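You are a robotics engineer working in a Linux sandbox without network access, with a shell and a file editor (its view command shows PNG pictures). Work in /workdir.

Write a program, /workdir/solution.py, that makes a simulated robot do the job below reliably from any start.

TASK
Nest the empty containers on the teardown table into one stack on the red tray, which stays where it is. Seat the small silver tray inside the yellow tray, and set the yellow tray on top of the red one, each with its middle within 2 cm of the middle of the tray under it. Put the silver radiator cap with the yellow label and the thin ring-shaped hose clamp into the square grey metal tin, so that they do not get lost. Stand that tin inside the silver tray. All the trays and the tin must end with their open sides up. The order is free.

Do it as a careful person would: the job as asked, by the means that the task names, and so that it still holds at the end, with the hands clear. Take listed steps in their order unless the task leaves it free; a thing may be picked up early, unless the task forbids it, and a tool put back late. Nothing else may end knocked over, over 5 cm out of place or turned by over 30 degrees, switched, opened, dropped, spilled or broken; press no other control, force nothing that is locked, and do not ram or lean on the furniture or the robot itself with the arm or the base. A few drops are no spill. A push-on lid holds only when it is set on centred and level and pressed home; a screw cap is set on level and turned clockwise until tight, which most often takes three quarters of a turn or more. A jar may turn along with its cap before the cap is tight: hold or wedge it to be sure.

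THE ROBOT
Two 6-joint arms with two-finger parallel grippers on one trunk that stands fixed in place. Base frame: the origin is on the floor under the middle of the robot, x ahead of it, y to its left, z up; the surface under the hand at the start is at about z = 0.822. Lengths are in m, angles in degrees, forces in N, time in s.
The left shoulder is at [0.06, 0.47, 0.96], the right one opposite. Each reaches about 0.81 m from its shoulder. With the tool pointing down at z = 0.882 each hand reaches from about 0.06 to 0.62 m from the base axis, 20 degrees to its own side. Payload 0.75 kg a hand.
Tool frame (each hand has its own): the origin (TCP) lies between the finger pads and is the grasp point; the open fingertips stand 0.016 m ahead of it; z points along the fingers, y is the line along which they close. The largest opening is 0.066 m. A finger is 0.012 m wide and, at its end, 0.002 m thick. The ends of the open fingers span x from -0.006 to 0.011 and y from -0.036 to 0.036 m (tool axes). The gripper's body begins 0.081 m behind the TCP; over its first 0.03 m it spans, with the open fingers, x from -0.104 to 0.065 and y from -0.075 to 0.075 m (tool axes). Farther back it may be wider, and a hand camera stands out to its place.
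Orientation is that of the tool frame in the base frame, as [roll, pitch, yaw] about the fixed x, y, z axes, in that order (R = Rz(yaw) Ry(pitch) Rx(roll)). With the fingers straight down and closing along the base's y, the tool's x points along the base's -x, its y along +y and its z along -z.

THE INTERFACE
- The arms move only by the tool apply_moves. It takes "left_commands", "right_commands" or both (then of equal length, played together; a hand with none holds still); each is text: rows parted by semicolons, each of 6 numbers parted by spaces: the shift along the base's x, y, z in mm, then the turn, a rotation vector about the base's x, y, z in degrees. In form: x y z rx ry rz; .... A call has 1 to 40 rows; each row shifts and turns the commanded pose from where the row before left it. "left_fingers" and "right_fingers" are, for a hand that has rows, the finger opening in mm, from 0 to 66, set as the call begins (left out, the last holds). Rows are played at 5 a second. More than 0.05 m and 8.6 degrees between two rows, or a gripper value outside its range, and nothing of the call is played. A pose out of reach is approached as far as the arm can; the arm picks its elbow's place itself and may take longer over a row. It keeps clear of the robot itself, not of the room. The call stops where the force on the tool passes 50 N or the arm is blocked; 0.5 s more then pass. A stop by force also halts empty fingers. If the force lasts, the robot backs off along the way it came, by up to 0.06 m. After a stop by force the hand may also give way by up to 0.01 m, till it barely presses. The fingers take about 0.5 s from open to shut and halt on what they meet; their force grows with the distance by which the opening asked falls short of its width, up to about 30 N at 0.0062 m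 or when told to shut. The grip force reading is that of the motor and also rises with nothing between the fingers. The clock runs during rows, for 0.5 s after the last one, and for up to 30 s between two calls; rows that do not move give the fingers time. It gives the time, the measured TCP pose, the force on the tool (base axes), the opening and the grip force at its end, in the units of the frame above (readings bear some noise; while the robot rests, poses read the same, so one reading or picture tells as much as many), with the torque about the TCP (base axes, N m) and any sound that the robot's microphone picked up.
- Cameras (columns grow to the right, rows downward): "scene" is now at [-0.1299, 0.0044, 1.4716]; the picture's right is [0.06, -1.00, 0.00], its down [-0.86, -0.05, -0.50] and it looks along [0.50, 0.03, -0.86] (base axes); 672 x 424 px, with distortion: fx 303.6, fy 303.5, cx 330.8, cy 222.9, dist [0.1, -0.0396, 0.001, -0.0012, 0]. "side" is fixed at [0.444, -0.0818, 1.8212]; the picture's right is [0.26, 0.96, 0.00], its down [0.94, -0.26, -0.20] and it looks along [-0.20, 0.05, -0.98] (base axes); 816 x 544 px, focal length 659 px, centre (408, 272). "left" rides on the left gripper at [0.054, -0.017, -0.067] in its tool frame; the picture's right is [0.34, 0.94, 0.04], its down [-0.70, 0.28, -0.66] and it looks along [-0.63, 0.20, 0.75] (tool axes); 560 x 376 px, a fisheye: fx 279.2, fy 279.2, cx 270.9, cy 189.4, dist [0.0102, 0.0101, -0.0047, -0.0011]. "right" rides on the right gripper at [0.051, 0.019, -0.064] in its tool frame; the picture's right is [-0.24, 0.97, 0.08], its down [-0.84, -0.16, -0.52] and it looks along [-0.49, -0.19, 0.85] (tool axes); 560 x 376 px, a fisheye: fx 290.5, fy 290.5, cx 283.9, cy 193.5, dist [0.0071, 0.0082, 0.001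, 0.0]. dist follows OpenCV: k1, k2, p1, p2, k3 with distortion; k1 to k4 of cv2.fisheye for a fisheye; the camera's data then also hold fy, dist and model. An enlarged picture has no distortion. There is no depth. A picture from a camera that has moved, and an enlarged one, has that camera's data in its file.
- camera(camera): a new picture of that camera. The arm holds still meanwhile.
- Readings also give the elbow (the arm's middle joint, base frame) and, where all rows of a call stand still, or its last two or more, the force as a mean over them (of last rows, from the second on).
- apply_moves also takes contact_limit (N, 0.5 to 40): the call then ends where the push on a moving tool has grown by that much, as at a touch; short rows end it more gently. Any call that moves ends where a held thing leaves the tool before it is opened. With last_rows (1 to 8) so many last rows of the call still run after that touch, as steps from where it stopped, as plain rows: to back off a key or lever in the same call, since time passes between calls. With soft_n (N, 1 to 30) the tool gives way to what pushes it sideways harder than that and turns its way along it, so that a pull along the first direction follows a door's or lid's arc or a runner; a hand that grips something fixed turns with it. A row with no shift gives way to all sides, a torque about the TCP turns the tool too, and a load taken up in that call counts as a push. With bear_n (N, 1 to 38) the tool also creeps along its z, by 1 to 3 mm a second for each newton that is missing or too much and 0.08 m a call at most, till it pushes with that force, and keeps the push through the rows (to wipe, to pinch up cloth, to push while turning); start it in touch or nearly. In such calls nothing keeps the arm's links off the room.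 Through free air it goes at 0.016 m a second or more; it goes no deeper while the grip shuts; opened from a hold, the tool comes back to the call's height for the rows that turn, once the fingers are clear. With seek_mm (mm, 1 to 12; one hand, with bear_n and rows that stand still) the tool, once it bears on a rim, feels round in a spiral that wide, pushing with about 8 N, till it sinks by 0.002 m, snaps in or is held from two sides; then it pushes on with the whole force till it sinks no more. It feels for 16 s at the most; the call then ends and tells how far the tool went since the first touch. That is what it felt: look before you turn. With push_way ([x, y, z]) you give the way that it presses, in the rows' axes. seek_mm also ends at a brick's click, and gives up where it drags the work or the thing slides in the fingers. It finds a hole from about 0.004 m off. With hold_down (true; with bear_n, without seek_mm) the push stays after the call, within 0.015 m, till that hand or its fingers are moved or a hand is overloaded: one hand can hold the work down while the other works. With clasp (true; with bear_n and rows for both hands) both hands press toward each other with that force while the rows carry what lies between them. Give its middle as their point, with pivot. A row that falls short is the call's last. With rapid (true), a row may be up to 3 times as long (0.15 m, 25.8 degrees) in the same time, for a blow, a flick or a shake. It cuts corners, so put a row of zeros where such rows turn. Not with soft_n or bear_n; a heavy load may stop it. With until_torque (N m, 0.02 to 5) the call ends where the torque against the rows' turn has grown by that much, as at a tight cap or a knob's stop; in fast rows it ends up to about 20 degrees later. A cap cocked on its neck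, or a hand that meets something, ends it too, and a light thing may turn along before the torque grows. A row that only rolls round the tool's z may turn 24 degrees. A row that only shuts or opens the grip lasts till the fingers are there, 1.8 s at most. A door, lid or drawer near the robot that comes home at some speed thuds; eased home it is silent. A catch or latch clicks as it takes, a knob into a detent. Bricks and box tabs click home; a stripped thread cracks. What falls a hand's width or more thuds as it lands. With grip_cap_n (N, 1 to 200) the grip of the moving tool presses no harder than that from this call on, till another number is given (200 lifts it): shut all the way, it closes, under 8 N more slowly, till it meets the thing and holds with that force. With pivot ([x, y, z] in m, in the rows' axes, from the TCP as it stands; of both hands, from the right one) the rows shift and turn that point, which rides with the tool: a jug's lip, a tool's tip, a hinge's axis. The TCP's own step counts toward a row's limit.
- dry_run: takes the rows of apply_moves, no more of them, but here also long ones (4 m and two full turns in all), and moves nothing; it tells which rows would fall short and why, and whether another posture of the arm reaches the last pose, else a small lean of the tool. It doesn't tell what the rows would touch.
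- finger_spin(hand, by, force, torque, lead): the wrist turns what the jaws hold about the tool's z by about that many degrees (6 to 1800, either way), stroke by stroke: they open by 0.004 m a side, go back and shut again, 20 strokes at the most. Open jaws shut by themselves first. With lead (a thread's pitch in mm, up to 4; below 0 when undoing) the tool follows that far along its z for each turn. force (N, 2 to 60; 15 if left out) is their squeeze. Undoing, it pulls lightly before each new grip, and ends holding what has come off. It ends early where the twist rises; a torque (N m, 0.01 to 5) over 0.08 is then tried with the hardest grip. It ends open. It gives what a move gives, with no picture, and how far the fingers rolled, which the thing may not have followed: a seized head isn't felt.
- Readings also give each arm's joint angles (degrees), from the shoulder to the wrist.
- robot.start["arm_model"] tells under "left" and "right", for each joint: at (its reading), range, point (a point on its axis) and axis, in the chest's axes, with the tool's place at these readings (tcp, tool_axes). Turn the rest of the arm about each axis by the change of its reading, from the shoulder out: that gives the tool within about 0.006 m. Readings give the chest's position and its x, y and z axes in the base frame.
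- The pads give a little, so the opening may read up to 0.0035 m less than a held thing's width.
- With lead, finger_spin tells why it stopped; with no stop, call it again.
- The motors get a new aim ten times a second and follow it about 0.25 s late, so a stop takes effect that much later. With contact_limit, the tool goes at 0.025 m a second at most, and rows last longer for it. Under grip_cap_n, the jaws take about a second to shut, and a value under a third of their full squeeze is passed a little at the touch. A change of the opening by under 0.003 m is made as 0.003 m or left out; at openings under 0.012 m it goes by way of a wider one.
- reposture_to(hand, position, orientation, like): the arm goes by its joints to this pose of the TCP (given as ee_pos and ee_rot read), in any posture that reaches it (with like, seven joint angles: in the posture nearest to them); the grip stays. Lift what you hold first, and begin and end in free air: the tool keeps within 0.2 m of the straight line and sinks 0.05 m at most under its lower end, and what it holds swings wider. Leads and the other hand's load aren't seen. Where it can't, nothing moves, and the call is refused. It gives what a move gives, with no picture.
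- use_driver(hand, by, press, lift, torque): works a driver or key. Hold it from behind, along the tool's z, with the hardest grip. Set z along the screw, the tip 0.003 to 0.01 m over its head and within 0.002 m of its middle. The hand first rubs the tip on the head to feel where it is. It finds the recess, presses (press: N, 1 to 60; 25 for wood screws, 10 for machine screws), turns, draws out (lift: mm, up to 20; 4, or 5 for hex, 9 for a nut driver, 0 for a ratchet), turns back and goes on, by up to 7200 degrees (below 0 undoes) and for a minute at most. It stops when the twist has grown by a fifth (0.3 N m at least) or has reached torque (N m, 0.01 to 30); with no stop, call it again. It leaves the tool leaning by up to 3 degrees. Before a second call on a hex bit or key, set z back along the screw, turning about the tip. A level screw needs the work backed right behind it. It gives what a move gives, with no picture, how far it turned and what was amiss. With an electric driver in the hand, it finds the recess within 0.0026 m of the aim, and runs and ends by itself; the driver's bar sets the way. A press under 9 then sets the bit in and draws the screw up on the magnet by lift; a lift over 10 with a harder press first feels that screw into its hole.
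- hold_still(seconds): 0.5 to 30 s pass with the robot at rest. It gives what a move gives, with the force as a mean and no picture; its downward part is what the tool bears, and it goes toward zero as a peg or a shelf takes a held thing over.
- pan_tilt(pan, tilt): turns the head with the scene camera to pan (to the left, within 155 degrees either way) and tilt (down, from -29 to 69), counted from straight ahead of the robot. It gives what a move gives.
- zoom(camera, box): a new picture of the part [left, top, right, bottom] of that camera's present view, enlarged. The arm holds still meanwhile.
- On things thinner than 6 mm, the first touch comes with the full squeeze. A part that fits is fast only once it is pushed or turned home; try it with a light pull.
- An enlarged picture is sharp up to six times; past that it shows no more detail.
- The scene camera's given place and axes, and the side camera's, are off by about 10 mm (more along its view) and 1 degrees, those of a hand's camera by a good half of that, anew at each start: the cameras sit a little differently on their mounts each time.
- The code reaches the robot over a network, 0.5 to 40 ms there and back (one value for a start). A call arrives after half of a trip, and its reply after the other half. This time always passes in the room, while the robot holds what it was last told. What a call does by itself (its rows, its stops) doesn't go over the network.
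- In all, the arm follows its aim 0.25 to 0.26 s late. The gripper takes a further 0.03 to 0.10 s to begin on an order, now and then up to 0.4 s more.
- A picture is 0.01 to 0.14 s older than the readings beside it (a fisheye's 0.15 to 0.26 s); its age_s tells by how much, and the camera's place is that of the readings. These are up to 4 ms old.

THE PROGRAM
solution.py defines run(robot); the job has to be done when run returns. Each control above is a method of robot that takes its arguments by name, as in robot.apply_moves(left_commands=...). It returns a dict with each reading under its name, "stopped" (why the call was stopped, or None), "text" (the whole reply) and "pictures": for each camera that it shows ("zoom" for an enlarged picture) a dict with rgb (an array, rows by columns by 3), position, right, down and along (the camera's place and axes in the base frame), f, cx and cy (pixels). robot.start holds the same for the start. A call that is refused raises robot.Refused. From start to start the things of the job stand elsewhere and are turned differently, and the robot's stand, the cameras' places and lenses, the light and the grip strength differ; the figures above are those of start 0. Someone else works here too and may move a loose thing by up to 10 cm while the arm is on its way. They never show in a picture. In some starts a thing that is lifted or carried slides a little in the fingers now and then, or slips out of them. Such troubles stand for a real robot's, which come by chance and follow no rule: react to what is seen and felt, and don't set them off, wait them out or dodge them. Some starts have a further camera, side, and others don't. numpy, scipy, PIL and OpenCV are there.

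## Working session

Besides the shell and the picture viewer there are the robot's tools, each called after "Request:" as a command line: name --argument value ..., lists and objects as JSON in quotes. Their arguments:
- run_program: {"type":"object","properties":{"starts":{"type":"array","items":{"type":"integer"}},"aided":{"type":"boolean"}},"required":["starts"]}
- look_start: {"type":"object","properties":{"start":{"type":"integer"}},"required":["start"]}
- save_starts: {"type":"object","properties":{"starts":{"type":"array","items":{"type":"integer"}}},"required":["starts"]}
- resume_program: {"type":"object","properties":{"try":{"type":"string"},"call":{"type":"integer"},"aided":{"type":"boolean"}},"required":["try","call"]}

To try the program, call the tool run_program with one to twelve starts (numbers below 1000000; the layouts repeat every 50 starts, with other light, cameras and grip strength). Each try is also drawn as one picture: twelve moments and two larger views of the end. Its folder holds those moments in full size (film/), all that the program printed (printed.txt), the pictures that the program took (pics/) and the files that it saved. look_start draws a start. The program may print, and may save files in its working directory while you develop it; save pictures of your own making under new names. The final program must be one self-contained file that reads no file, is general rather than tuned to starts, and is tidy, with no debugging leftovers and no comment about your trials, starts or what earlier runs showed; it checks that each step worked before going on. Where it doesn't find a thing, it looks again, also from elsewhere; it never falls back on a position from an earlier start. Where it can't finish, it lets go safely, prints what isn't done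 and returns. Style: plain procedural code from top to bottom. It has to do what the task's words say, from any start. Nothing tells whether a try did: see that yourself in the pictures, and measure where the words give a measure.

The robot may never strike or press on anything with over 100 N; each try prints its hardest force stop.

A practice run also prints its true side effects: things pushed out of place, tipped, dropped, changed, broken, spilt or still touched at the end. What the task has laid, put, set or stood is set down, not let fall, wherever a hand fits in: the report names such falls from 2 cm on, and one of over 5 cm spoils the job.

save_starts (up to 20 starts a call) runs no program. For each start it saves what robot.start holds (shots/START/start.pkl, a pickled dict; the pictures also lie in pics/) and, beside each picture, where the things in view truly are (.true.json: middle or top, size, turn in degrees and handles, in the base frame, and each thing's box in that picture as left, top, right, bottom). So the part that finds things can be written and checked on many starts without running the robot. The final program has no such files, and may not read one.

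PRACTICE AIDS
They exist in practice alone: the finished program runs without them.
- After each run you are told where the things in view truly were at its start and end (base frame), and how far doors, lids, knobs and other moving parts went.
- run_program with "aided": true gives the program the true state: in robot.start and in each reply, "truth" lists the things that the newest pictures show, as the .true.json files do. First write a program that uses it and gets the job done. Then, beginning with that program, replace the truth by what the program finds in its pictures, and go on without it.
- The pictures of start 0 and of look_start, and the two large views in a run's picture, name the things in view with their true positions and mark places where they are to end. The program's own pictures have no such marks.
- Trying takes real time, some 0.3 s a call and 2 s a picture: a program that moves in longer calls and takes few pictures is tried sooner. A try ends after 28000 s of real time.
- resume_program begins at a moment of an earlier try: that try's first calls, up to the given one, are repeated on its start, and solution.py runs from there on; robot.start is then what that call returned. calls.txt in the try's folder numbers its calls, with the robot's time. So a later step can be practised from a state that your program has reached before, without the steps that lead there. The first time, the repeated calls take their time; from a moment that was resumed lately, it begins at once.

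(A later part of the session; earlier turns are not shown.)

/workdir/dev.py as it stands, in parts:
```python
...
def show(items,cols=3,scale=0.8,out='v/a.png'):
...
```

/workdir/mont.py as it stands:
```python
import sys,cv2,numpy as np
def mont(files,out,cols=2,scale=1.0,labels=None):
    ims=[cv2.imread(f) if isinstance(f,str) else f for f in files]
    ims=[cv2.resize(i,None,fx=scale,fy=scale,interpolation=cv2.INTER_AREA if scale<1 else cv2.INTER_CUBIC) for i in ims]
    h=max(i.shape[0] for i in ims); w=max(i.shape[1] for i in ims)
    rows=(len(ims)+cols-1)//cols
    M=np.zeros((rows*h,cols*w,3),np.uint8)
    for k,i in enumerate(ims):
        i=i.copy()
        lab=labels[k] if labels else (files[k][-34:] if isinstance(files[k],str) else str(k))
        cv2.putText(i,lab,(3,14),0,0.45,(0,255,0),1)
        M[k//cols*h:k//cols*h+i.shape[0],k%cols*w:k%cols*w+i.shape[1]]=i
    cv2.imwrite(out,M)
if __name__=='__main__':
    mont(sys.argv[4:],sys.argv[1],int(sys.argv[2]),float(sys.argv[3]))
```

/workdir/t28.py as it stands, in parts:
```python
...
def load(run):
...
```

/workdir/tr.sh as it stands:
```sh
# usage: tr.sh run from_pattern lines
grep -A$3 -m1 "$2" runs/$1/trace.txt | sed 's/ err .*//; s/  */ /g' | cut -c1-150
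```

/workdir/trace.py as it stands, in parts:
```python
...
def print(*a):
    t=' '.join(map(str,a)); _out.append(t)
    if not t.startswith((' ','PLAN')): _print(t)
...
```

Request:
run_program --starts '[109,57,107,23,26,102,104,108,111,112,113,115]' --aided true

```text
start 109: the program ran to its end; ended at 496 s after 242 calls; force stops 0; side effects: none; picture: runs/021_start109/film.png
truly, at the start (base frame, m): bolt tray middle [0.363, 0.248, 0.833], turned -80.0 degrees; sorting tray middle [0.496, 0.298, 0.839], turned -77.0 degrees; parts tray middle [0.504, 0.015, 0.839], turned -81.0 degrees; radiator cap middle [0.394, -0.145, 0.832], turned 99.0 degrees; screw tin middle [0.48, -0.278, 0.854], turned 36.0 degrees; hose clamp middle [0.362, 0.054, 0.825], turned -46.0 degrees
truly, at the end (base frame, m): bolt tray middle [0.508, 0.021, 0.877], turned -71.0 degrees; sorting tray middle [0.507, 0.017, 0.879], turned -71.0 degrees; parts tray middle [0.504, 0.015, 0.839], turned -81.0 degrees; radiator cap middle [0.509, 0.02, 0.884], turned 52.0 degrees; screw tin middle [0.508, 0.017, 0.902], turned 18.0 degrees; hose clamp middle [0.518, 0.031, 0.9], turned -49.0 degrees; camshaft middle [0.454, -0.691, 0.843], turned -84.0 degrees; valve spring middle [0.577, 0.523, 0.845], turned -118.0 degrees; rocker arm middle [0.548, 0.634, 0.83], turned -117.0 degrees; wiring harness middle [0.508, -0.722, 0.857], turned -84.0 degrees; relay middle [0.631, 0.532, 0.838], turned 160.0 degrees; maxi fuse middle [0.621, 0.467, 0.824], turned -103.0 degrees; flange bolt middle [0.62, 0.626, 0.826], turned -50.0 degrees
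the cap is not where it was
Done.
calls 242 pictures 137 cpu 132

start 57: the program ran to its end; ended at 483 s after 239 calls; force stops 0; side effects: none; picture: runs/021_start57/film.png
truly, at the start (base frame, m): bolt tray middle [0.375, 0.127, 0.839], turned -86.0 degrees; sorting tray middle [0.516, 0.235, 0.845], turned -88.0 degrees; parts tray middle [0.541, -0.054, 0.845], turned 106.0 degrees; radiator cap middle [0.423, -0.293, 0.838], turned -94.0 degrees; screw tin middle [0.54, -0.225, 0.86], turned -170.0 degrees; hose clamp middle [0.373, -0.105, 0.831], turned 88.0 degrees; fitted oil filter middle [0.721, -0.17, 0.916], turned -89.0 degrees
truly, at the end (base frame, m): bolt tray middle [0.542, -0.054, 0.883], turned -86.0 degrees; sorting tray middle [0.544, -0.052, 0.885], turned -84.0 degrees; parts tray middle [0.541, -0.053, 0.845], turned 106.0 degrees; radiator cap middle [0.547, -0.06, 0.89], turned -132.0 degrees; screw tin middle [0.54, -0.053, 0.908], turned -176.0 degrees; hose clamp middle [0.524, -0.04, 0.896], turned 59.0 degrees; camshaft middle [0.394, -0.735, 0.85], turned -88.0 degrees; wiring harness middle [0.446, -0.77, 0.863], turned -88.0 degrees; valve spring middle [0.577, 0.514, 0.851], turned -130.0 degrees; maxi fuse middle [0.58, 0.44, 0.83], turned -121.0 degrees; rocker arm middle [0.594, 0.585, 0.836], turned -113.0 degrees; relay middle [0.639, 0.496, 0.844], turned 163.0 degrees
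Done.
calls 239 pictures 135 cpu 139

start 107: the program ran to its end; ended at 560 s after 255 calls; force stops 0; side effects: none; picture: runs/021_start107/film.png
truly, at the start (base frame, m): bolt tray middle [0.375, 0.127, 0.839], turned -86.0 degrees; sorting tray middle [0.516, 0.235, 0.845], turned -88.0 degrees; parts tray middle [0.541, -0.054, 0.845], turned 106.0 degrees; radiator cap middle [0.423, -0.293, 0.838], turned -94.0 degrees; screw tin middle [0.54, -0.225, 0.86], turned -170.0 degrees; hose clamp middle [0.373, -0.105, 0.831], turned 88.0 degrees
truly, at the end (base frame, m): bolt tray middle [0.545, -0.05, 0.883], turned -84.0 degrees; sorting tray middle [0.544, -0.052, 0.885], turned -84.0 degrees; parts tray middle [0.542, -0.054, 0.845], turned 106.0 degrees; radiator cap middle [0.564, -0.055, 0.894], turned -82.0 degrees; screw tin middle [0.547, -0.054, 0.908], turned -175.0 degrees; hose clamp middle [0.542, -0.04, 0.896], turned 58.0 degrees; camshaft middle [0.394, -0.735, 0.85], turned -88.0 degrees; wiring harness middle [0.446, -0.77, 0.863], turned -88.0 degrees; valve spring middle [0.577, 0.514, 0.851], turned -130.0 degrees; maxi fuse middle [0.58, 0.44, 0.83], turned -121.0 degrees; rocker arm middle [0.594, 0.585, 0.836], turned -113.0 degrees; relay middle [0.639, 0.496, 0.844], turned 163.0 degrees
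the cap is not where it was
Done.
calls 255 pictures 151 cpu 199

start 23: the program ran to its end; ended at 584 s after 219 calls; force stops 0; side effects: low bit on the floor; sorted clamp on the floor; screw tin on the floor; screw tin was dropped, not set down; sorted clamp was dropped, not set down; picture: runs/021_start23/film.png
truly, at the start (base frame, m): bolt tray middle [0.374, 0.088, 0.825], turned -87.0 degrees; sorting tray middle [0.46, 0.298, 0.831], turned -93.0 degrees; parts tray middle [0.51, -0.019, 0.831], turned -91.0 degrees; radiator cap middle [0.423, -0.211, 0.824], turned -49.0 degrees; screw tin middle [0.585, -0.214, 0.846], turned -86.0 degrees; hose clamp middle [0.358, -0.084, 0.817], turned 91.0 degrees
truly, at the end (base frame, m): bolt tray middle [0.516, -0.021, 0.869], turned -82.0 degrees; sorting tray middle [0.512, -0.02, 0.871], turned -81.0 degrees; parts tray middle [0.51, -0.019, 0.831], turned -91.0 degrees; radiator cap middle [0.081, -0.808, 0.004], turned -159.0 degrees; screw tin middle [0.297, -0.59, 0.026], turned -106.0 degrees; hose clamp middle [-2.017, -0.097, -0.003], turned -101.0 degrees; camshaft middle [0.432, -0.732, 0.835], turned -85.0 degrees; valve spring middle [0.553, 0.493, 0.837], turned -159.0 degrees; wiring harness middle [0.485, -0.765, 0.849], turned -85.0 degrees; rocker arm middle [0.57, 0.595, 0.822], turned -110.0 degrees; maxi fuse middle [0.577, 0.435, 0.816], turned -146.0 degrees
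Not done: the tin is not in its place at the silver tray
calls 219 pictures 123 cpu 226

start 26: the program ran to its end; ended at 497 s after 240 calls; force stops 0; side effects: none; picture: runs/021_start26/film.png
truly, at the start (base frame, m): bolt tray middle [0.328, 0.159, 0.831], turned -84.0 degrees; sorting tray middle [0.46, 0.263, 0.837], turned -87.0 degrees; parts tray middle [0.516, 0.033, 0.837], turned 108.0 degrees; radiator cap middle [0.369, -0.133, 0.829], turned 54.0 degrees; screw tin middle [0.458, -0.243, 0.852], turned -41.0 degrees; hose clamp middle [0.391, -0.056, 0.823], turned 98.0 degrees
truly, at the end (base frame, m): bolt tray middle [0.514, 0.037, 0.875], turned -82.0 degrees; sorting tray middle [0.515, 0.035, 0.877], turned -83.0 degrees; parts tray middle [0.516, 0.033, 0.837], turned 108.0 degrees; radiator cap middle [0.505, 0.027, 0.885], turned 144.0 degrees; screw tin middle [0.51, 0.034, 0.9], turned 9.0 degrees; hose clamp middle [0.519, 0.052, 0.883], turned 173.0 degrees; camshaft middle [0.426, -0.699, 0.841], turned -83.0 degrees; valve spring middle [0.511, 0.55, 0.843], turned -121.0 degrees; wiring harness middle [0.481, -0.73, 0.855], turned -83.0 degrees; rocker arm middle [0.517, 0.627, 0.827], turned -130.0 degrees; relay middle [0.57, 0.525, 0.835], turned 180.0 degrees; maxi fuse middle [0.554, 0.468, 0.821], turned -117.0 degrees; flange bolt middle [0.587, 0.619, 0.823], turned -49.0 degrees; flange bolt middle [0.572, 0.674, 0.823], turned -169.0 degrees
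stopped in row 10 (left hand): the held thing left the tool; the commanded pose is now the measured one
Done.
calls 240 pictures 133 cpu 144

start 102: the program ran to its end; ended at 709 s after 345 calls; force stops 0; side effects: none; picture: runs/021_start102/film.png
truly, at the start (base frame, m): bolt tray middle [0.376, 0.269, 0.833], turned -99.0 degrees; sorting tray middle [0.512, 0.183, 0.839], turned -105.0 degrees; parts tray middle [0.496, -0.12, 0.839], turned 74.0 degrees; radiator cap middle [0.335, -0.243, 0.831], turned 87.0 degrees; screw tin middle [0.515, -0.297, 0.854], turned -90.0 degrees; hose clamp middle [0.348, -0.005, 0.825], turned -117.0 degrees; fitted oil filter middle [0.7, -0.263, 0.909], turned -140.0 degrees
truly, at the end (base frame, m): bolt tray middle [0.491, -0.121, 0.877], turned -120.0 degrees; sorting tray middle [0.498, -0.121, 0.879], turned -116.0 degrees; parts tray middle [0.496, -0.12, 0.839], turned 74.0 degrees; radiator cap middle [0.503, -0.126, 0.883], turned 31.0 degrees; screw tin middle [0.493, -0.116, 0.902], turned -120.0 degrees; hose clamp middle [0.504, -0.121, 0.901], turned -155.0 degrees; camshaft middle [0.283, -0.759, 0.843], turned -95.0 degrees; wiring harness middle [0.33, -0.8, 0.857], turned -95.0 degrees; timing cover middle [0.491, -0.786, 0.864], turned -115.0 degrees; wiring harness middle [0.594, -0.536, 0.846], turned -78.0 degrees
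stopped in row 11 (right hand): the held thing left the tool; the commanded pose is now the measured one
the tin has slid in the fingers
Done.
calls 345 pictures 195 cpu 226

start 104: the program ran to its end; ended at 528 s after 256 calls; force stops 0; side effects: none; picture: runs/021_start104/film.png
truly, at the start (base frame, m): bolt tray middle [0.308, 0.043, 0.826], turned -95.0 degrees; sorting tray middle [0.449, 0.223, 0.832], turned -89.0 degrees; parts tray middle [0.436, -0.166, 0.832], turned -28.0 degrees; radiator cap middle [0.301, -0.326, 0.825], turned 7.0 degrees; screw tin middle [0.404, -0.46, 0.847], turned 5.0 degrees; hose clamp middle [0.28, -0.222, 0.818], turned -11.0 degrees; fitted oil filter middle [0.6, -0.283, 0.902], turned -109.0 degrees; valve spring middle [0.536, 0.371, 0.838], turned -148.0 degrees; oil filter housing middle [0.6, -0.283, 0.835], turned -109.0 degrees; rocker arm middle [0.576, 0.467, 0.822], turned -119.0 degrees
truly, at the end (base frame, m): bolt tray middle [0.436, -0.164, 0.87], turned -18.0 degrees; sorting tray middle [0.438, -0.166, 0.872], turned 162.0 degrees; parts tray middle [0.436, -0.166, 0.832], turned -28.0 degrees; radiator cap middle [0.436, -0.169, 0.877], turned 28.0 degrees; screw tin middle [0.437, -0.167, 0.895], turned -18.0 degrees; hose clamp middle [0.44, -0.165, 0.894], turned -67.0 degrees; camshaft middle [0.234, -0.823, 0.836], turned -94.0 degrees; wiring harness middle [0.282, -0.863, 0.85], turned -94.0 degrees; valve spring middle [0.536, 0.371, 0.838], turned -148.0 degrees; wiring harness middle [0.571, -0.597, 0.839], turned -120.0 degrees; rocker arm middle [0.576, 0.467, 0.822], turned -119.0 degrees; timing cover middle [0.468, -0.829, 0.857], turned -119.0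 degrees
Done.
calls 256 pictures 143 cpu 162

start 108: the program ran to its end; ended at 457 s after 215 calls; force stops 0; side effects: none; picture: runs/021_start108/film.png
truly, at the start (base frame, m): bolt tray middle [0.329, 0.045, 0.833], turned -95.0 degrees; sorting tray middle [0.475, 0.062, 0.839], turned -94.0 degrees; parts tray middle [0.446, -0.178, 0.839], turned 156.0 degrees; radiator cap middle [0.325, -0.342, 0.831], turned -36.0 degrees; screw tin middle [0.451, -0.41, 0.854], turned 88.0 degrees; hose clamp middle [0.286, -0.135, 0.825], turned -62.0 degrees; fitted oil filter middle [0.632, -0.318, 0.909], turned -79.0 degrees; oil filter housing middle [0.632, -0.318, 0.842], turned -79.0 degrees; piston tray middle [0.63, 0.132, 0.834], turned -94.0 degrees
truly, at the end (base frame, m): bolt tray middle [0.445, -0.179, 0.877], turned -14.0 degrees; sorting tray middle [0.446, -0.178, 0.879], turned 166.0 degrees; parts tray middle [0.446, -0.178, 0.839], turned 156.0 degrees; radiator cap middle [0.444, -0.179, 0.883], turned -59.0 degrees; screw tin middle [0.446, -0.18, 0.902], turned 76.0 degrees; hose clamp middle [0.444, -0.192, 0.9], turned -99.0 degrees; camshaft middle [0.252, -0.828, 0.843], turned -94.0 degrees; wiring harness middle [0.3, -0.869, 0.856], turned -94.0 degrees; wiring harness middle [0.577, -0.649, 0.846], turned -80.0 degrees; valve spring middle [0.569, 0.389, 0.845], turned 152.0 degrees; timing cover middle [0.461, -0.853, 0.864], turned -114.0 degrees; rocker arm middle [0.597, 0.461, 0.829], turned -119.0 degrees
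Done.
calls 215 pictures 119 cpu 133

start 111: the program ran to its end; ended at 461 s after 226 calls; force stops 0; side effects: none; picture: runs/021_start111/film.png
truly, at the start (base frame, m): bolt tray middle [0.303, 0.147, 0.826], turned -90.0 degrees; sorting tray middle [0.447, 0.272, 0.832], turned -95.0 degrees; parts tray middle [0.42, -0.074, 0.832], turned 64.0 degrees; radiator cap middle [0.377, -0.373, 0.825], turned 88.0 degrees; screw tin middle [0.375, -0.278, 0.847], turned 75.0 degrees; hose clamp middle [0.288, -0.049, 0.818], turned 36.0 degrees; fitted oil filter middle [0.613, -0.215, 0.903], turned -108.0 degrees; oil filter housing middle [0.613, -0.215, 0.835], turned -108.0 degrees; piston tray middle [0.595, 0.185, 0.827], turned -100.0 degrees
truly, at the end (base frame, m): bolt tray middle [0.422, -0.07, 0.87], turned -105.0 degrees; sorting tray middle [0.423, -0.075, 0.872], turned -107.0 degrees; parts tray middle [0.42, -0.074, 0.832], turned 64.0 degrees; radiator cap middle [0.418, -0.076, 0.877], turned 118.0 degrees; screw tin middle [0.418, -0.072, 0.895], turned 75.0 degrees; hose clamp middle [0.418, -0.067, 0.894], turned 29.0 degrees; camshaft middle [0.286, -0.796, 0.837], turned -90.0 degrees; wiring harness middle [0.336, -0.833, 0.85], turned -90.0 degrees; valve spring middle [0.525, 0.425, 0.838], turned 165.0 degrees; rocker arm middle [0.54, 0.522, 0.823], turned -90.0 degrees; timing cover middle [0.496, -0.807, 0.858], turned -110.0 degrees; relay middle [0.583, 0.398, 0.831], turned 166.0 degrees; wiring harness middle [0.611, -0.577, 0.84], turned -24.0 degrees; flange bolt middle [0.597, 0.549, 0.819], turned -176.0 degrees; valve lifter middle [0.574, 0.671, 0.825], turned 47.0 degrees; flange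 bolt middle [0.62, 0.491, 0.819], turned -24.0 degrees
Done.
calls 226 pictures 126 cpu 143

start 112: the program ran to its end; ended at 525 s after 247 calls; force stops 0; side effects: none; picture: runs/021_start112/film.png
truly, at the start (base frame, m): bolt tray middle [0.376, 0.186, 0.834], turned -109.0 degrees; sorting tray middle [0.495, 0.064, 0.84], turned -103.0 degrees; parts tray middle [0.476, -0.144, 0.84], turned -12.0 degrees; radiator cap middle [0.339, -0.289, 0.833], turned 23.0 degrees; screw tin middle [0.498, -0.354, 0.855], turned 61.0 degrees; hose clamp middle [0.359, -0.012, 0.826], turned -154.0 degrees; fitted oil filter middle [0.674, -0.174, 0.91], turned -114.0 degrees
truly, at the end (base frame, m): bolt tray middle [0.474, -0.145, 0.878], turned 179.0 degrees; sorting tray middle [0.477, -0.145, 0.88], turned 178.0 degrees; parts tray middle [0.476, -0.144, 0.84], turned -12.0 degrees; radiator cap middle [0.477, -0.149, 0.885], turned 46.0 degrees; screw tin middle [0.474, -0.148, 0.903], turned 88.0 degrees; hose clamp middle [0.472, -0.148, 0.903], turned -136.0 degrees; camshaft middle [0.257, -0.78, 0.844], turned -96.0 degrees; wiring harness middle [0.303, -0.822, 0.858], turned -96.0 degrees; timing cover middle [0.465, -0.811, 0.865], turned -116.0 degrees; wiring harness middle [0.59, -0.597, 0.847], turned -84.0 degrees
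Done.
calls 247 pictures 135 cpu 135

start 113: the program ran to its end; ended at 547 s after 260 calls; force stops 0; side effects: none; picture: runs/021_start113/film.png
truly, at the start (base frame, m): bolt tray middle [0.344, 0.197, 0.842], turned -87.0 degrees; sorting tray middle [0.492, 0.169, 0.848], turned -92.0 degrees; parts tray middle [0.506, -0.081, 0.848], turned -79.0 degrees; radiator cap middle [0.526, -0.241, 0.841], turned 87.0 degrees; screw tin middle [0.51, -0.38, 0.863], turned 84.0 degrees; hose clamp middle [0.368, -0.022, 0.834], turned -138.0 degrees; fitted oil filter middle [0.683, -0.149, 0.918], turned -72.0 degrees
truly, at the end (base frame, m): bolt tray middle [0.512, -0.083, 0.886], turned -91.0 degrees; sorting tray middle [0.507, -0.08, 0.888], turned -89.0 degrees; parts tray middle [0.506, -0.081, 0.848], turned -79.0 degrees; radiator cap middle [0.507, -0.086, 0.893], turned 42.0 degrees; screw tin middle [0.509, -0.084, 0.911], turned 88.0 degrees; hose clamp middle [0.51, -0.082, 0.91], turned -141.0 degrees; camshaft middle [0.408, -0.778, 0.852], turned -86.0 degrees; wiring harness middle [0.461, -0.811, 0.866], turned -86.0 degrees; valve spring middle [0.566, 0.411, 0.854], turned -118.0 degrees; rocker arm middle [0.572, 0.547, 0.838], turned -111.0 degrees; relay middle [0.59, 0.472, 0.846], turned -161.0 degrees; flange bolt middle [0.618, 0.586, 0.835], turned -171.0 degrees; flange bolt middle [0.638, 0.53, 0.835], turned -87.0 degrees
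Done.
calls 260 pictures 145 cpu 155

start 115: the program ran to its end; ended at 619 s after 298 calls; force stops 0; side effects: none; picture: runs/021_start115/film.png
truly, at the start (base frame, m): bolt tray middle [0.375, 0.117, 0.825], turned -90.0 degrees; sorting tray middle [0.529, 0.275, 0.831], turned -98.0 degrees; parts tray middle [0.478, -0.155, 0.831], turned -7.0 degrees; radiator cap middle [0.319, -0.272, 0.824], turned -141.0 degrees; screw tin middle [0.428, -0.325, 0.846], turned 144.0 degrees; hose clamp middle [0.35, -0.058, 0.817], turned 126.0 degrees
truly, at the end (base frame, m): bolt tray middle [0.48, -0.156, 0.869], turned 162.0 degrees; sorting tray middle [0.48, -0.154, 0.871], turned 162.0 degrees; parts tray middle [0.478, -0.155, 0.831], turned -7.0 degrees; radiator cap middle [0.473, -0.155, 0.876], turned -154.0 degrees; screw tin middle [0.474, -0.155, 0.894], turned 161.0 degrees; hose clamp middle [0.47, -0.155, 0.893], turned 113.0 degrees; camshaft middle [0.28, -0.758, 0.835], turned -95.0 degrees; wiring harness middle [0.327, -0.799, 0.849], turned -95.0 degrees; wiring harness middle [0.535, -0.577, 0.839], turned -29.0 degrees; timing cover middle [0.488, -0.786, 0.857], turned -115.0 degrees; valve spring middle [0.595, 0.441, 0.837], turned 154.0 degrees
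the silver tray has slid in the fingers
Done.
calls 298 pictures 163 cpu 160
```

```bash
cd /workdir && grep -n "^[A-Za-z]" runs/021_start23/trace.txt | cut -c1-150; sh tr.sh 021_start23 "PLAN tin" 44 | cut -c1-130
```

```text
16:PLAN cap right -> tin lean 14 cost 1.1 carry 32-102 grip [-0.4  0.0 27.6] goal [ 588.1 -234.6  870.5] yaw -178 0s
63:PLAN clamp right -> tin lean 14 cost 1.5 carry 73-102 grip [ 0.4  0.0 19.6] goal [ 586.5 -235.3  870.5] yaw 2 0s
149:PLAN yellow tray left -> red tray lean 21 cost 0.7 carry 60-73 grip [97.9  1.6 27.5] goal [516.7 -37.2 865.7] yaw 97 0s
208:PLAN silver tray right -> yellow tray lean 21 cost 1.3 carry 115-115 grip [-63.0   1.6  26.5] goal [516.5 -38.1 871.7] yaw 97 0s
266:Not done: the tin is not in its place at the silver tray
267:calls 219 pictures 123 cpu 226
```

View /workdir/runs/021_start23/film.png

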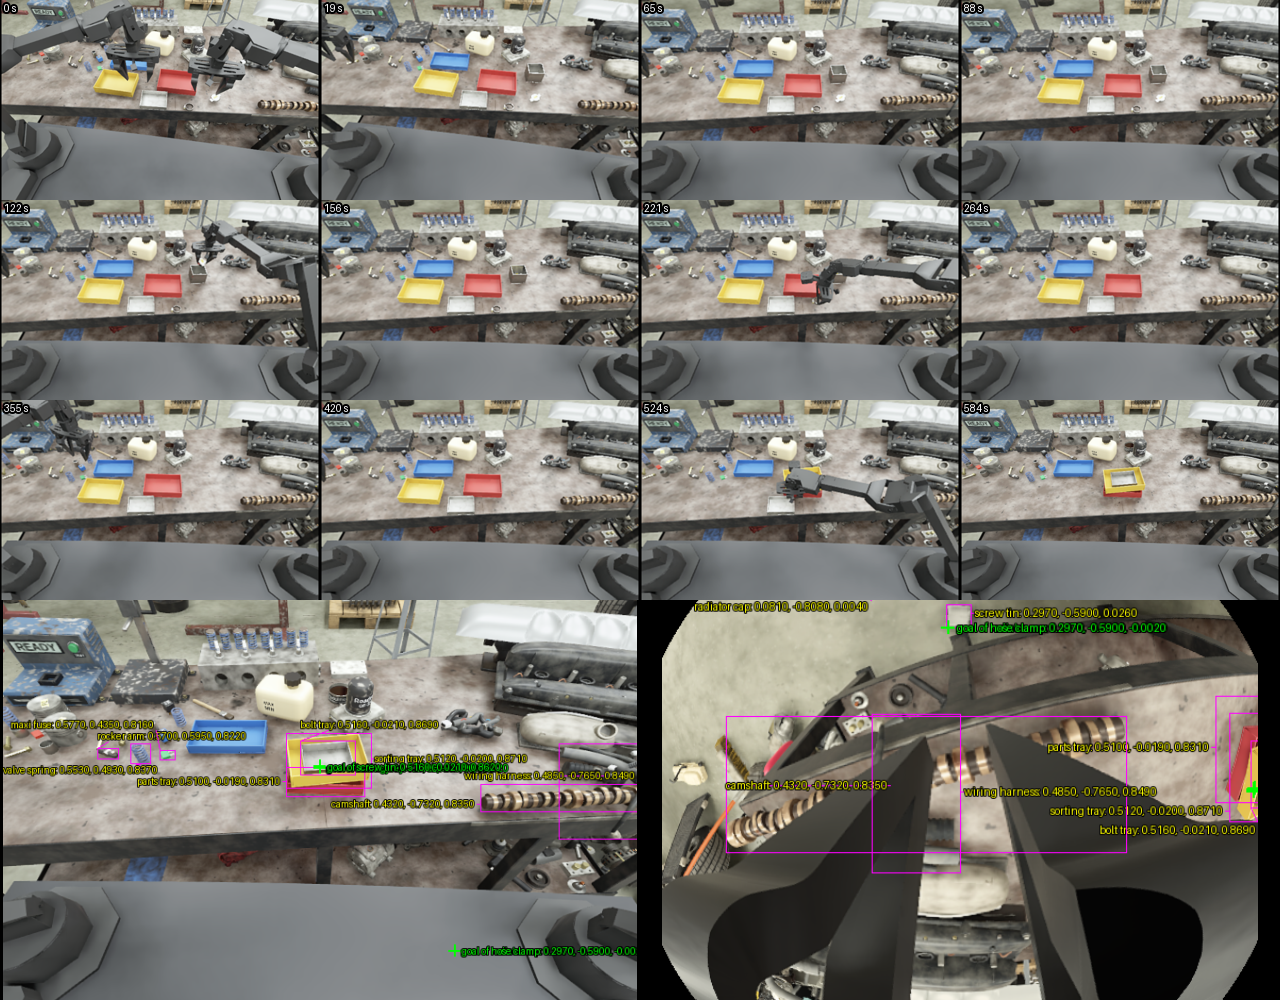

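```bash
cd /workdir && sh tr.sh 021_start23 "PLAN clamp" 44 | cut -c1-130 | tail -26
```

```text
 #63 sight silver m0.47 n115 NO [0.0 0.0 0.0 0.0 0.0 0.0]
 #63 sight clamp m0.62 n70 ok [ 0.1 0.1 -0.2 0.0 -0.0 0.0]
 #65 move right [ 0.0 0.0 73.0] miss [ 0.9 -0.2 -4.9 -0.7 0.6 -0.3] strain 0.00
 #66 sight red tr m0.83 n31 ok [-0.1 0.7 0.9 0.0 0.1 -0.0]
 #66 sight yellow m0.80 n68 ok [ 0.1 -0.1 -0.3 0.0 -0.0 0.0]
 #66 sight silver m0.61 n108 ok [-0.3 0.0 0.0 -0.0 -0.0 -0.0]
 #66 grip m0.50 n69 [ 0.0 -0.1 0.9 0.6 0.2 0.1] open 38.1
 #68 move right [ 225.2 -133.5 32.4] miss [ 1.0 0.7 -4.3 -2.2 0.3 -0.2] strain 0.11
 #69 sight red tr m0.81 n11 ok [ 1.2 -4.6 -1.9 -0.5 -0.1 0.1]
 #69 grip m0.54 n69 [ 0.1 -0.1 -0.1 -0.1 0.1 0.1] open 38.1
 #69 sight tin m0.66 n42 ok [-0.9 -3.4 2.7 0.6 -0.2 0.6]
 load cla over base [ 1.4 -8.0 98.1] tilt 2.3 TRUE [ 5.0 -9.0 98.0] tilt 1
 #70 move right [ -1.4 7.3 -16.2] miss [ 0.2 0.8 3.8 0.5 -0.2 0.1] strain 0.17
 #71 sight red tr m0.80 n12 ok [ 0.2 -0.3 0.1 0.1 -0.0 -0.2]
 #71 grip m0.57 n69 [ 0.1 -0.0 -0.1 -0.2 -0.0 0.1] open 38.1
 #71 sight tin m0.54 n44 ok [-0.2 -0.6 0.5 0.1 -0.2 0.1]
 load cla over base [ 0.5 0.1 86.1] tilt 0.7 TRUE [ 4.0 0.0 86.0] tilt 1
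 #72 move right [-0.4 0.1 -4.3] miss [-0.3 0.7 1.6 -0.1 -0.4 0.0] strain 0.10
 #73 sight red tr m0.80 n12 ok [-0.2 0.0 -0.0 0.0 0.0 0.0]
 #73 grip m0.59 n69 [ 0.0 0.0 -0.0 0.0 -0.1 0.2] open 38.1
 #73 sight tin m0.67 n41 ok [-0.0 -0.1 -0.3 0.2 -0.0 0.0]
 load cla over base [-0.4 0.7 83.1] tilt 0.5 TRUE [ 3.0 1.0 83.0] tilt 1
 #74 move right [ -2.7 -0.6 -39.1] miss [-3.2 0.0 -5.4 -0.2 0.7 0.0] strain 0.03
 #75 sight red tr m0.89 n7 ok [-0.3 -0.2 -0.3 -0.0 0.0 0.0]
 #75 grip m0.56 n48 [-0.1 0.0 0.0 -0.1 0.3 0.1] open 38.1
 #75 sight tin m0.56 n53 ok [-0.0 -0.0 0.4 -0.0 -0.1 0.0]
```

```bash
cd /workdir && sh tr.sh 021_start23 "#75 sight tin" 10 | cut -c1-130; sed -n 74,82p runs/021_start23/calls.txt | cut -c1-60; OMP_NUM_THREADS=1 python3 -c "
from dev import *
L=pickle.load(open('runs/021_start23/log.pkl','rb'))
for n in range(73,81):
    k,a,r=L['rec'][n-1]; print(n,k,r.get('right_opening'),r.get('right_force'),[(t['name'][:6],t['centre'],t['tilt']) for t in r.get('truth',[]) if t['name'] in('screw tin','hose clamp')])
show([('021_start23',[73,75,78])],3,1.0)"
```

```text
 #75 sight tin m0.56 n53 ok [-0.0 -0.0 0.4 -0.0 -0.1 0.0]
 load cla over base [-7.0 -0.2 38.7] tilt 0.9 TRUE [-3.0 0.0 38.0] tilt 1
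 #77 move right [ 0.0 0.0 118.4] miss [ 2.4 1.8 -1.2 0.1 0.7 -0.2] strain 0.61
 #78 sight red tr m0.78 n15 ok [-0.8 -0.5 -0.5 -0.0 0.1 -0.2]
 #78 sight tin m0.16 n55 NO [0.0 0.0 0.0 0.0 0.0 0.0]
 #78 in tin clamp m0.07 w0 False
 TEXT 80 None ['heard: thud, thud, thud, thud']
 #80 move right [-321.6 -345.9 101.1] miss [ 4.8 -1.1 18.4 1.4 -1.8 -0.1] strain 0.00
 #81 fit tin m0.07 w2 [ 612.8 -218.3 823.1] yaw -117.7 tilt 1.2 from guess [ 26.3 17.0 -2.5 0.1 -1.5 -119.8]
 #85 fit tin m0.25 w2 [ 515.3 -175.2 870.5] yaw 70.4 tilt 1.2 from guess [19.1 -7.4 2.1 1.7 8.9 71.6]
 #87 move right [ 321.7 345.8 -102.8] miss [ -2.0 -0.1 -16.7 4.2 -10.6 -0.2] strain 1.67
74 241.0 s apply_moves
75 241.0 s camera
76 247.3 s apply_moves
77 252.4 s apply_moves
78 252.4 s camera
79 258.2 s apply_moves
80 263.6 s apply_moves
81 263.6 s zoom
82 265.2 s zoom
73 camera None None [('screw ', [0.585, -0.215, 0.846], 0), ('hose c', [0.588, -0.214, 0.9], 1)]
74 apply_moves 0.0381 [-23.0, -11.6, -1.2] [('screw ', [0.585, -0.215, 0.846], 0), ('hose c', [0.582, -0.215, 0.855], 1)]
75 camera None None [('screw ', [0.585, -0.215, 0.846], 0), ('hose c', [0.582, -0.215, 0.855], 1)]
76 apply_moves 0.039 [-4.6, -2.3, 4.0] [('screw ', [0.586, -0.215, 0.846], 0), ('hose c', [0.582, -0.215, 0.855], 1)]
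77 apply_moves 0.039 [-31.7, -15.8, -11.4] [('screw ', [0.587, -0.214, 0.963], 1), ('hose c', [0.583, -0.214, 0.972], 2)]
78 camera None None [('screw ', [0.587, -0.214, 0.963], 1), ('hose c', [0.583, -0.214, 0.972], 2)]
79 apply_moves 0.0391 [20.9, 0.6, 4.5] [('screw ', [0.496, -0.466, 1.069], 7), ('hose c', [0.494, -0.466, 1.078], 7)]
80 apply_moves 0.0441 [11.4, -5.0, 7.3] [('screw ', [0.297, -0.59, 0.026], 0), ('hose c', [-2.017, -0.097, -0.003], 180)]
```

View /workdir/v/a.png

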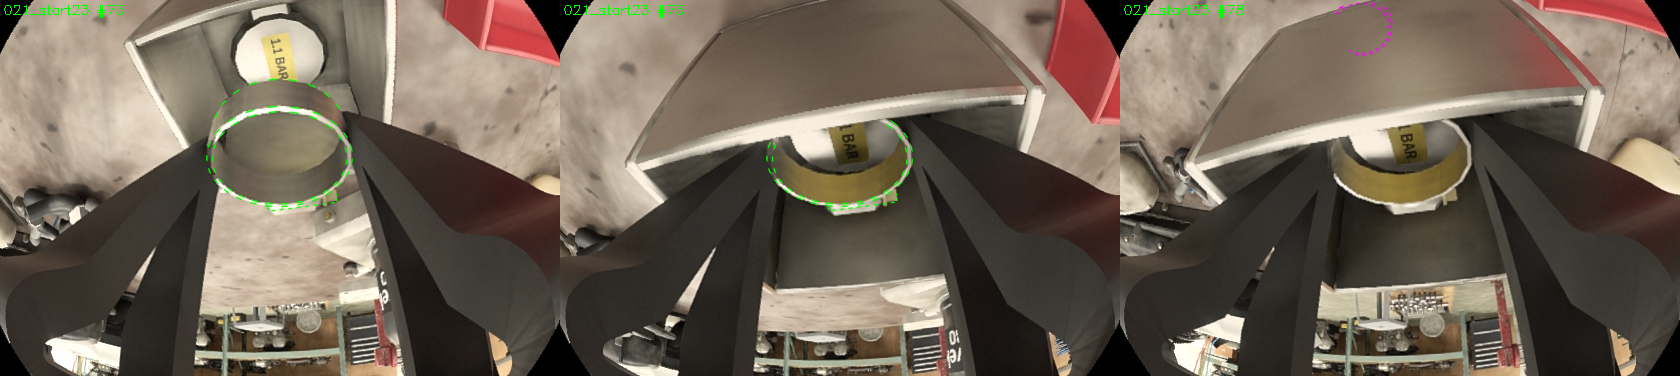

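```bash
cd /workdir && cat src/g_act.py
```

```text
# ---------------------------------------------------------------------------------------------
# Steering a hand by the cameras
# ---------------------------------------------------------------------------------------------

SNUG, LOOSE, SWIVELLING = (0.7, 0.4, 0.7, 0.7, 0.7, 0.5), (4, 0.4, 6, 2.5, 5, 1), (4, 0.4, 6, 2.5, 5, 5)


def make_hand(start, name):
    """A hand, with its camera's seat measured from how the fingers show in it."""
    shoulder = np.add(start["arm_model"][name]["point"][1], start["chest position"])
    hand = SimpleNamespace(name=name, shoulder=shoulder, ways=np.zeros(6), error=np.zeros(6), error_heading=0.0,
                           doubt=spread(14, 14, 2.5, 3), load=None, grip=None)
    view = make_view(start["pictures"][name])
    view.pose = inv(read_pose(start, hand)) @ view.pose
    fit = track(view, finger_shape(read_opening(start, hand)), np.eye(4), spread(6, 6, 1, 1))
    hand.camera = inv(fit.pose) @ view.pose if fit.match > FOUND else view.pose
    return hand


def sight(job, hand, view, name, least_match, slide=np.zeros((6, 6))):
    """Corrects the hand by a standing thing in its own view, or by its load, which may slide, in the scene camera's."""
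    tool, held = tool_pose(job, hand), name == hand.load
    pose = load_pose(job, hand) if held else job.poses[name]
    if not held:
        view.pose = tool @ hand.camera
    there = lever(tool, pose)
    doubt = there @ hand.doubt @ there.T + slide + fit_bias(view, SHAPES[name], pose) + spread(1, 1, 0.4, 0.4)
    fit = track(view, SHAPES[name], pose, doubt, screens(job, name))
    if fit.match > least_match:
        if held and fit.shape.metal:
            # From afar, a half-hidden shining rim shows its direction but not its distance.
            ray = fit.points.mean(0) - view.pose[:3, 3]
            doubt += np.pad(np.outer(ray, ray), (0, 3)) + spread(3.5, 3.5, 2, 2)
        surprise, gain = step_between(pose, fit.pose), hand.doubt @ there.T @ inv(doubt)
        if held:
            hand.grip = inv(nudged(pose, slide @ inv(doubt) @ surprise)) @ tool
        reading, tool = read_pose(job.readings, hand), nudged(tool, gain @ (surprise if held else -surprise))
        hand.error, hand.error_heading = step_between(reading, tool), heading_of(hand, reading[:3, 3])
        hand.doubt = hand.doubt - gain @ (doubt - inv(inv(doubt) + fit.information)) @ gain.T
    return fit


def sight_containers(job, hand, view, besides=None):
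    """Corrects the hand by the containers that stand well in its view; of a coloured one a little will do."""
    for name, pose in job.poses.items():
        view.pose, shape = tool_pose(job, hand) @ hand.camera, SHAPES[name]
        shown = len(visible_edges(view, shape, pose, screens(job, name)))
        if name not in (besides, *PARTS) and shown > (45 if shape.metal else 6):
            sight(job, hand, view, name, SURE)
    view.pose = tool_pose(job, hand) @ hand.camera


def look(job, hand, besides=None):
    view = make_view(job.robot.camera(camera=hand.name)["pictures"][hand.name])
    sight_containers(job, hand, view, besides)
    return view


def slide_doubt(job, hand, deviations):
    """A doubt of the load's pose, from standard deviations in millimetres and degrees along the tool's axes."""
    tool = tool_pose(job, hand)
    axes = lever(tool, load_pose(job, hand)) @ np.kron(np.diag([MM, DEG]), tool[:3, :3]) * deviations
    return axes @ axes.T


def measure_grip(job, hand, view):
    """Measures how the load sits in the fingers: as before, unless it has clearly slid along their faces."""
    shape, pose, bodies = SHAPES[hand.load], load_pose(job, hand), screens(job, hand.load)
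    kept = refine(view, shape, pose, pose, slide_doubt(job, hand, SNUG), bodies)
    slid = track(view, shape, raised(pose, -3 * MM), slide_doubt(job, hand, SWIVELLING if hand.load in PARTS else LOOSE), bodies)
    fit = slid if slid.match > kept.match + 0.08 else kept
    if fit.match > LIKELY:
        hand.grip = inv(fit.pose) @ tool_pose(job, hand)
    return fit


def is_holding(job, hand):
    return bool(hand.load) and read_opening(job.readings, hand) > 0.3 * grip_width(hand.load)


def check_load(job, hand):
    if not is_holding(job, hand):
        raise Trouble(f"the {hand.load} is not between the fingers")
    if read_opening(job.readings, hand) > 2 * grip_width(hand.load):
        raise Sagging(f"the {hand.load} sits askew in the fingers")


def check_sag(job, hand, scene, expected, grip_fit):
    """Corrects the hand by its load in the scene camera's view, unless the load hangs far from where it should."""
    error = hand.error
    fit = sight(job, hand, scene, hand.load, FOUND)
    if fit.shape and fit.match <= FOUND:
        hand.doubt = hand.doubt + spread(5, 5, 1, 1.5)
        fit = sight(job, hand, scene, hand.load, FOUND, slide_doubt(job, hand, LOOSE))
    agreement = sum(len(each.points) * (each.match - (LIKELY + FOUND) / 2) for each in (fit, grip_fit))
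    if agreement < 0 or tilt_of(inv(expected) @ load_pose(job, hand)) > 10 * DEG:
        hand.error = error
        raise Sagging(f"the {hand.load} has slid in the fingers")


def look_at_load(job, hand, base=None):
    """Measures the grip and the hand anew, and makes sure that the base has stayed in its place."""
    check_load(job, hand)
    view = look(job, hand, base)
    expected = load_pose(job, hand)
    grip_fit = measure_grip(job, hand, view)
    fits = []
    if hand.load not in PARTS:
        scene = zoom_on(job, expected[:3, 3], 0.85 * CLOSE)
        check_sag(job, hand, scene, expected, grip_fit)
        if base:
            fits.append(track(scene, SHAPES[base], job.poses[base], spread(1, 1, 0.3, 0.5), screens(job, base)))
    if base:
        fits.append(sight(job, hand, view, base, LIKELY if hand.load in PARTS else FOUND))
    if any(fit.shape for fit in fits) and best_of(fits).match <= FAINT:
        raise Trouble(f"the {base} is not where it was")


# ---------------------------------------------------------------------------------------------
# Moving a thing
# ---------------------------------------------------------------------------------------------

def take(job, plan):
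    """Comes down on the thing in stages, with a look at each, and grips it."""
    hand, name, wanted = plan.hand, plan.name, job.poses[plan.name] @ plan.grip
    way_in, depth = job.poses[name][:3, 2], SHAPES[name].size[2] - SHAPES[name].tips
    stages = [frame((depth + 0.008) * way_in + height * UP) @ wanted for height in (0.032, 0)]
    tolerance = (3 if name in PARTS else 4.5) * MM
    move(job, hand, [overhead(job, stages[0])], taking_opening(name))
    for stage in (*stages, wanted, wanted, wanted):
        fit = sight(job, hand, look(job, hand, name), name, FAINT)
        if fit.match <= FAINT and (fit.shape or stage is not wanted):
            raise Trouble(f"the {name} is not where it was")
        if miss_of(tool_pose(job, hand), wanted) < tolerance:
            break
        move_straight(job, hand, stage)
        if stage is wanted and miss_of(tool_pose(job, hand), wanted) > 2.5 * tolerance:
            raise Trouble(f"the fingers do not get round the {name}")
    centring = frame((inv(tool_pose(job, hand)) @ wanted)[:3, 3] * [0, 1, 0])
    hand.load, hand.grip = name, inv(job.poses.pop(name)) @ tool_pose(job, hand) @ centring
    play(job, hand, [], 0)
    check_load(job, hand)


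def lift(job, hand, height):
    check_load(job, hand)
    move_straight(job, hand, raised(tool_pose(job, hand), height - load_pose(job, hand)[2, 3]))
    check_load(job, hand)


def check_hold(job, hand, start):
    """Lowers a lifted load again if it has slid so far that it would not last the way."""
    look_at_load(job, hand)
    shape = SHAPES[hand.load]
    if placed(hand.grip, FINGERTIP[None])[0, 2] > (shape.tips + 2 * shape.size[2]) / 3:
        lift(job, hand, start[2, 3] + 0.012)
        raise Sagging(f"the {hand.load} has slid to the fingertips")


def carry(job, hand, goal, heights):
    """A container goes in stages, with looks between them: if it sagged, it would sweep things along."""
    way = carry_way(load_pose(job, hand), goal, heights)
    for number, stage in enumerate([way] if hand.load in PARTS else way[1:, None]):
        if number:
            look_at_load(job, hand)
        move(job, hand, stage @ hand.grip, pace=0.7)


def touch_down(job, hand, aim):
    """Lowers the load from the height that it was last sent to till it stays behind, then eases off."""
    heights = [np.inf, load_pose(job, hand)[2, 3]]
    while heights[-1] - aim < (5 if heights[-2] - heights[-1] < 2 * MM else 15) * MM and aim > job.table - 0.03:
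        play(job, hand, [[0, 0, -2 * MM, 0, 0, 0]] * 2)
        aim -= 4 * MM
        heights.append(load_pose(job, hand)[2, 3])
    play(job, hand, [[0, 0, min((heights[-1] - aim) / 3, 3 * MM), 0, 0, 0]] * 3)


def deepest_goal(job, hand, goal):
    """The pose near the goal at which the fingers bring their part deepest into the tin."""
    tin, balls = job.poses["tin"], hand_balls(leaving_opening(hand.load))
    points = np.r_[placed(hand.grip, balls[balls[:, 2] > -0.035, :3]), SHAPES[hand.load].edges[:, 0]]
    shifts = np.arange(-8, 9, 1.6) * MM
    trials = nudged(goal, [[x, y, 0, 0, 0, yaw * DEG] for x, y, yaw in product(shifts, shifts, (-8, 0, 8))])
    floor = tin[2, 3] + WALL + sum(SHAPES[name].size[2] for name in job.in_tin)
    goal = raised(goal, 0.005)
    for height in np.arange(goal[2, 3], floor, -2 * MM):
        trials[:, 2, 3] = height
        room = distance_to(tin, SHAPES["tin"].blocks[1:], placed(trials, points).reshape(-1, 3)).reshape(len(trials), -1).min(1)
        if room.max() < 0.5 * MM:
            break
        goal = trials[room.argmax()].copy()
    return goal


def bring(job, plan):
    """Carries the load over its goal, lines it up just above the rim and lowers it."""
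    hand, goal, name = plan.hand, plan.goal, plan.name
    rim = job.poses[plan.base][2, 3] + SHAPES[plan.base].size[2] if plan.base else goal[2, 3]
    carry(job, hand, goal, plan.heights)
    look_at_load(job, hand, plan.base)
    for _ in range(3):
        move_straight(job, hand, carried(goal, rim + 0.012) @ hand.grip)
        look_at_load(job, hand, plan.base)
        if miss_of(load_pose(job, hand), carried(goal, rim + 0.012)) < 4 * MM:
            break
    if plan.base == "tin":
        goal = deepest_goal(job, hand, goal)
    move(job, hand, straight(carried(goal, rim + 0.004), goal) @ hand.grip, pace=0.25)
    if plan.base != "tin":
        touch_down(job, hand, goal[2, 3])
    look_at_load(job, hand, plan.base)
    pose = load_pose(job, hand)
    aside, above = norm((pose - goal)[:2, 3]), (pose - goal)[2, 3]
    if plan.base == "tin":
        in_place = aside < 0.015 and pose[2, 3] < rim - 0.012
    else:
        in_place = aside < 0.01 and above < (0.014 if name == "tin" else 0.022) and (name in PARTS or tilt_of(pose) < 7 * DEG)
    if not in_place:
        raise Trouble(f"the {name} does not go down to its place")


def deliver(job, plan, start):
    """Brings the load to its goal. After a trouble it finds the base anew and tries again, or puts the load back."""
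    hand, name, base = plan.hand, plan.name, BASES[plan.name]
    lift(job, hand, plan.heights[0])
    check_hold(job, hand, start)
    for _ in range(3):
        height, base_pose = plan.heights[-1], job.poses[base]
        try:
            bring(job, plan)
            return plan
        except Sagging as trouble:
            if norm((load_pose(job, hand) - plan.goal)[:2, 3]) < SHAPES[name].size[0] - 0.06:
                raise
            print(trouble)
            break
        except Trouble as trouble:
            print(trouble)
        lift(job, hand, height)
        if not locate(job, base):
            break
        again = plan if miss_of(job.poses[base], base_pose) < 4 * MM else None
        here = carried(load_pose(job, hand), height - CLEARANCE)
        plan = plan_transfer(job, name, here, [hand], as_choices([(hand.grip, 0)])) or again
        if not plan:
            break
        plan.heights = carry_heights(job, name, here, plan.goal)
    pose = load_pose(job, hand)
    move(job, hand, carry_way(pose, start, np.full(9, pose[2, 3])) @ hand.grip, pace=0.7)
    raise Trouble(f"the {name} is put back")


def let_go(job, hand):
    """Opens the fingers a little and draws the hand straight up."""
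    if hand.load:
        opening = max(leaving_opening(hand.load), read_opening(job.readings, hand) + 4)
        job.poses[hand.load], hand.load = load_pose(job, hand), None
        play(job, hand, [], opening)
    for _ in range(3):
        tool = tool_pose(job, hand)
        if miss_of(tool, overhead(job, tool)) > 0.015:
            with suppress(Trouble):
                move_straight(job, hand, overhead(job, tool))


def rest(job, hand):
    move(job, hand, [REST_POSES[hand.name]])


def lies_in_tin(job, hand, name):
    view, floor = look(job, hand), job.poses["tin"][:3, 3] + WALL * UP
    fits = [fit for shape, rise in product(WAYS[name], (0, 0.02))
            for fit in search(view, shape, floor + rise * UP, 0.025, screens(job, name), PARTLY)]
    return best_of(fits).match > LIKELY


def transfer(job, plan):
    """Moves a thing onto its base, or a stage toward it. Whatever happens, the hand ends empty and at rest."""
    hand, name, start = plan.hand, plan.name, job.poses[plan.name]
    try:
        take(job, plan)
        plan = deliver(job, plan, start)
        let_go(job, hand)
        if plan.base == "tin":
            job.in_tin[name] = lies_in_tin(job, hand, name)
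            del job.poses[name]
        elif not plan.base:
            job.relays.append(name)
        job.setbacks = []
        job.fallen.discard(name)
    except (Trouble, job.robot.Refused) as trouble:
        print(trouble)
        job.setbacks.append(name)
        job.failed_grips[name].append(plan.grip)
        if name == "tin":
            job.in_tin = dict.fromkeys(job.in_tin, False)
        if is_holding(job, hand):
            with suppress(Trouble):
                move_straight(job, hand, raised(tool_pose(job, hand), -8 * MM))
                touch_down(job, hand, load_pose(job, hand)[2, 3])
        if hand.load and not is_holding(job, hand):
            job.fallen.add(name)
        let_go(job, hand)
    rest(job, hand)
```

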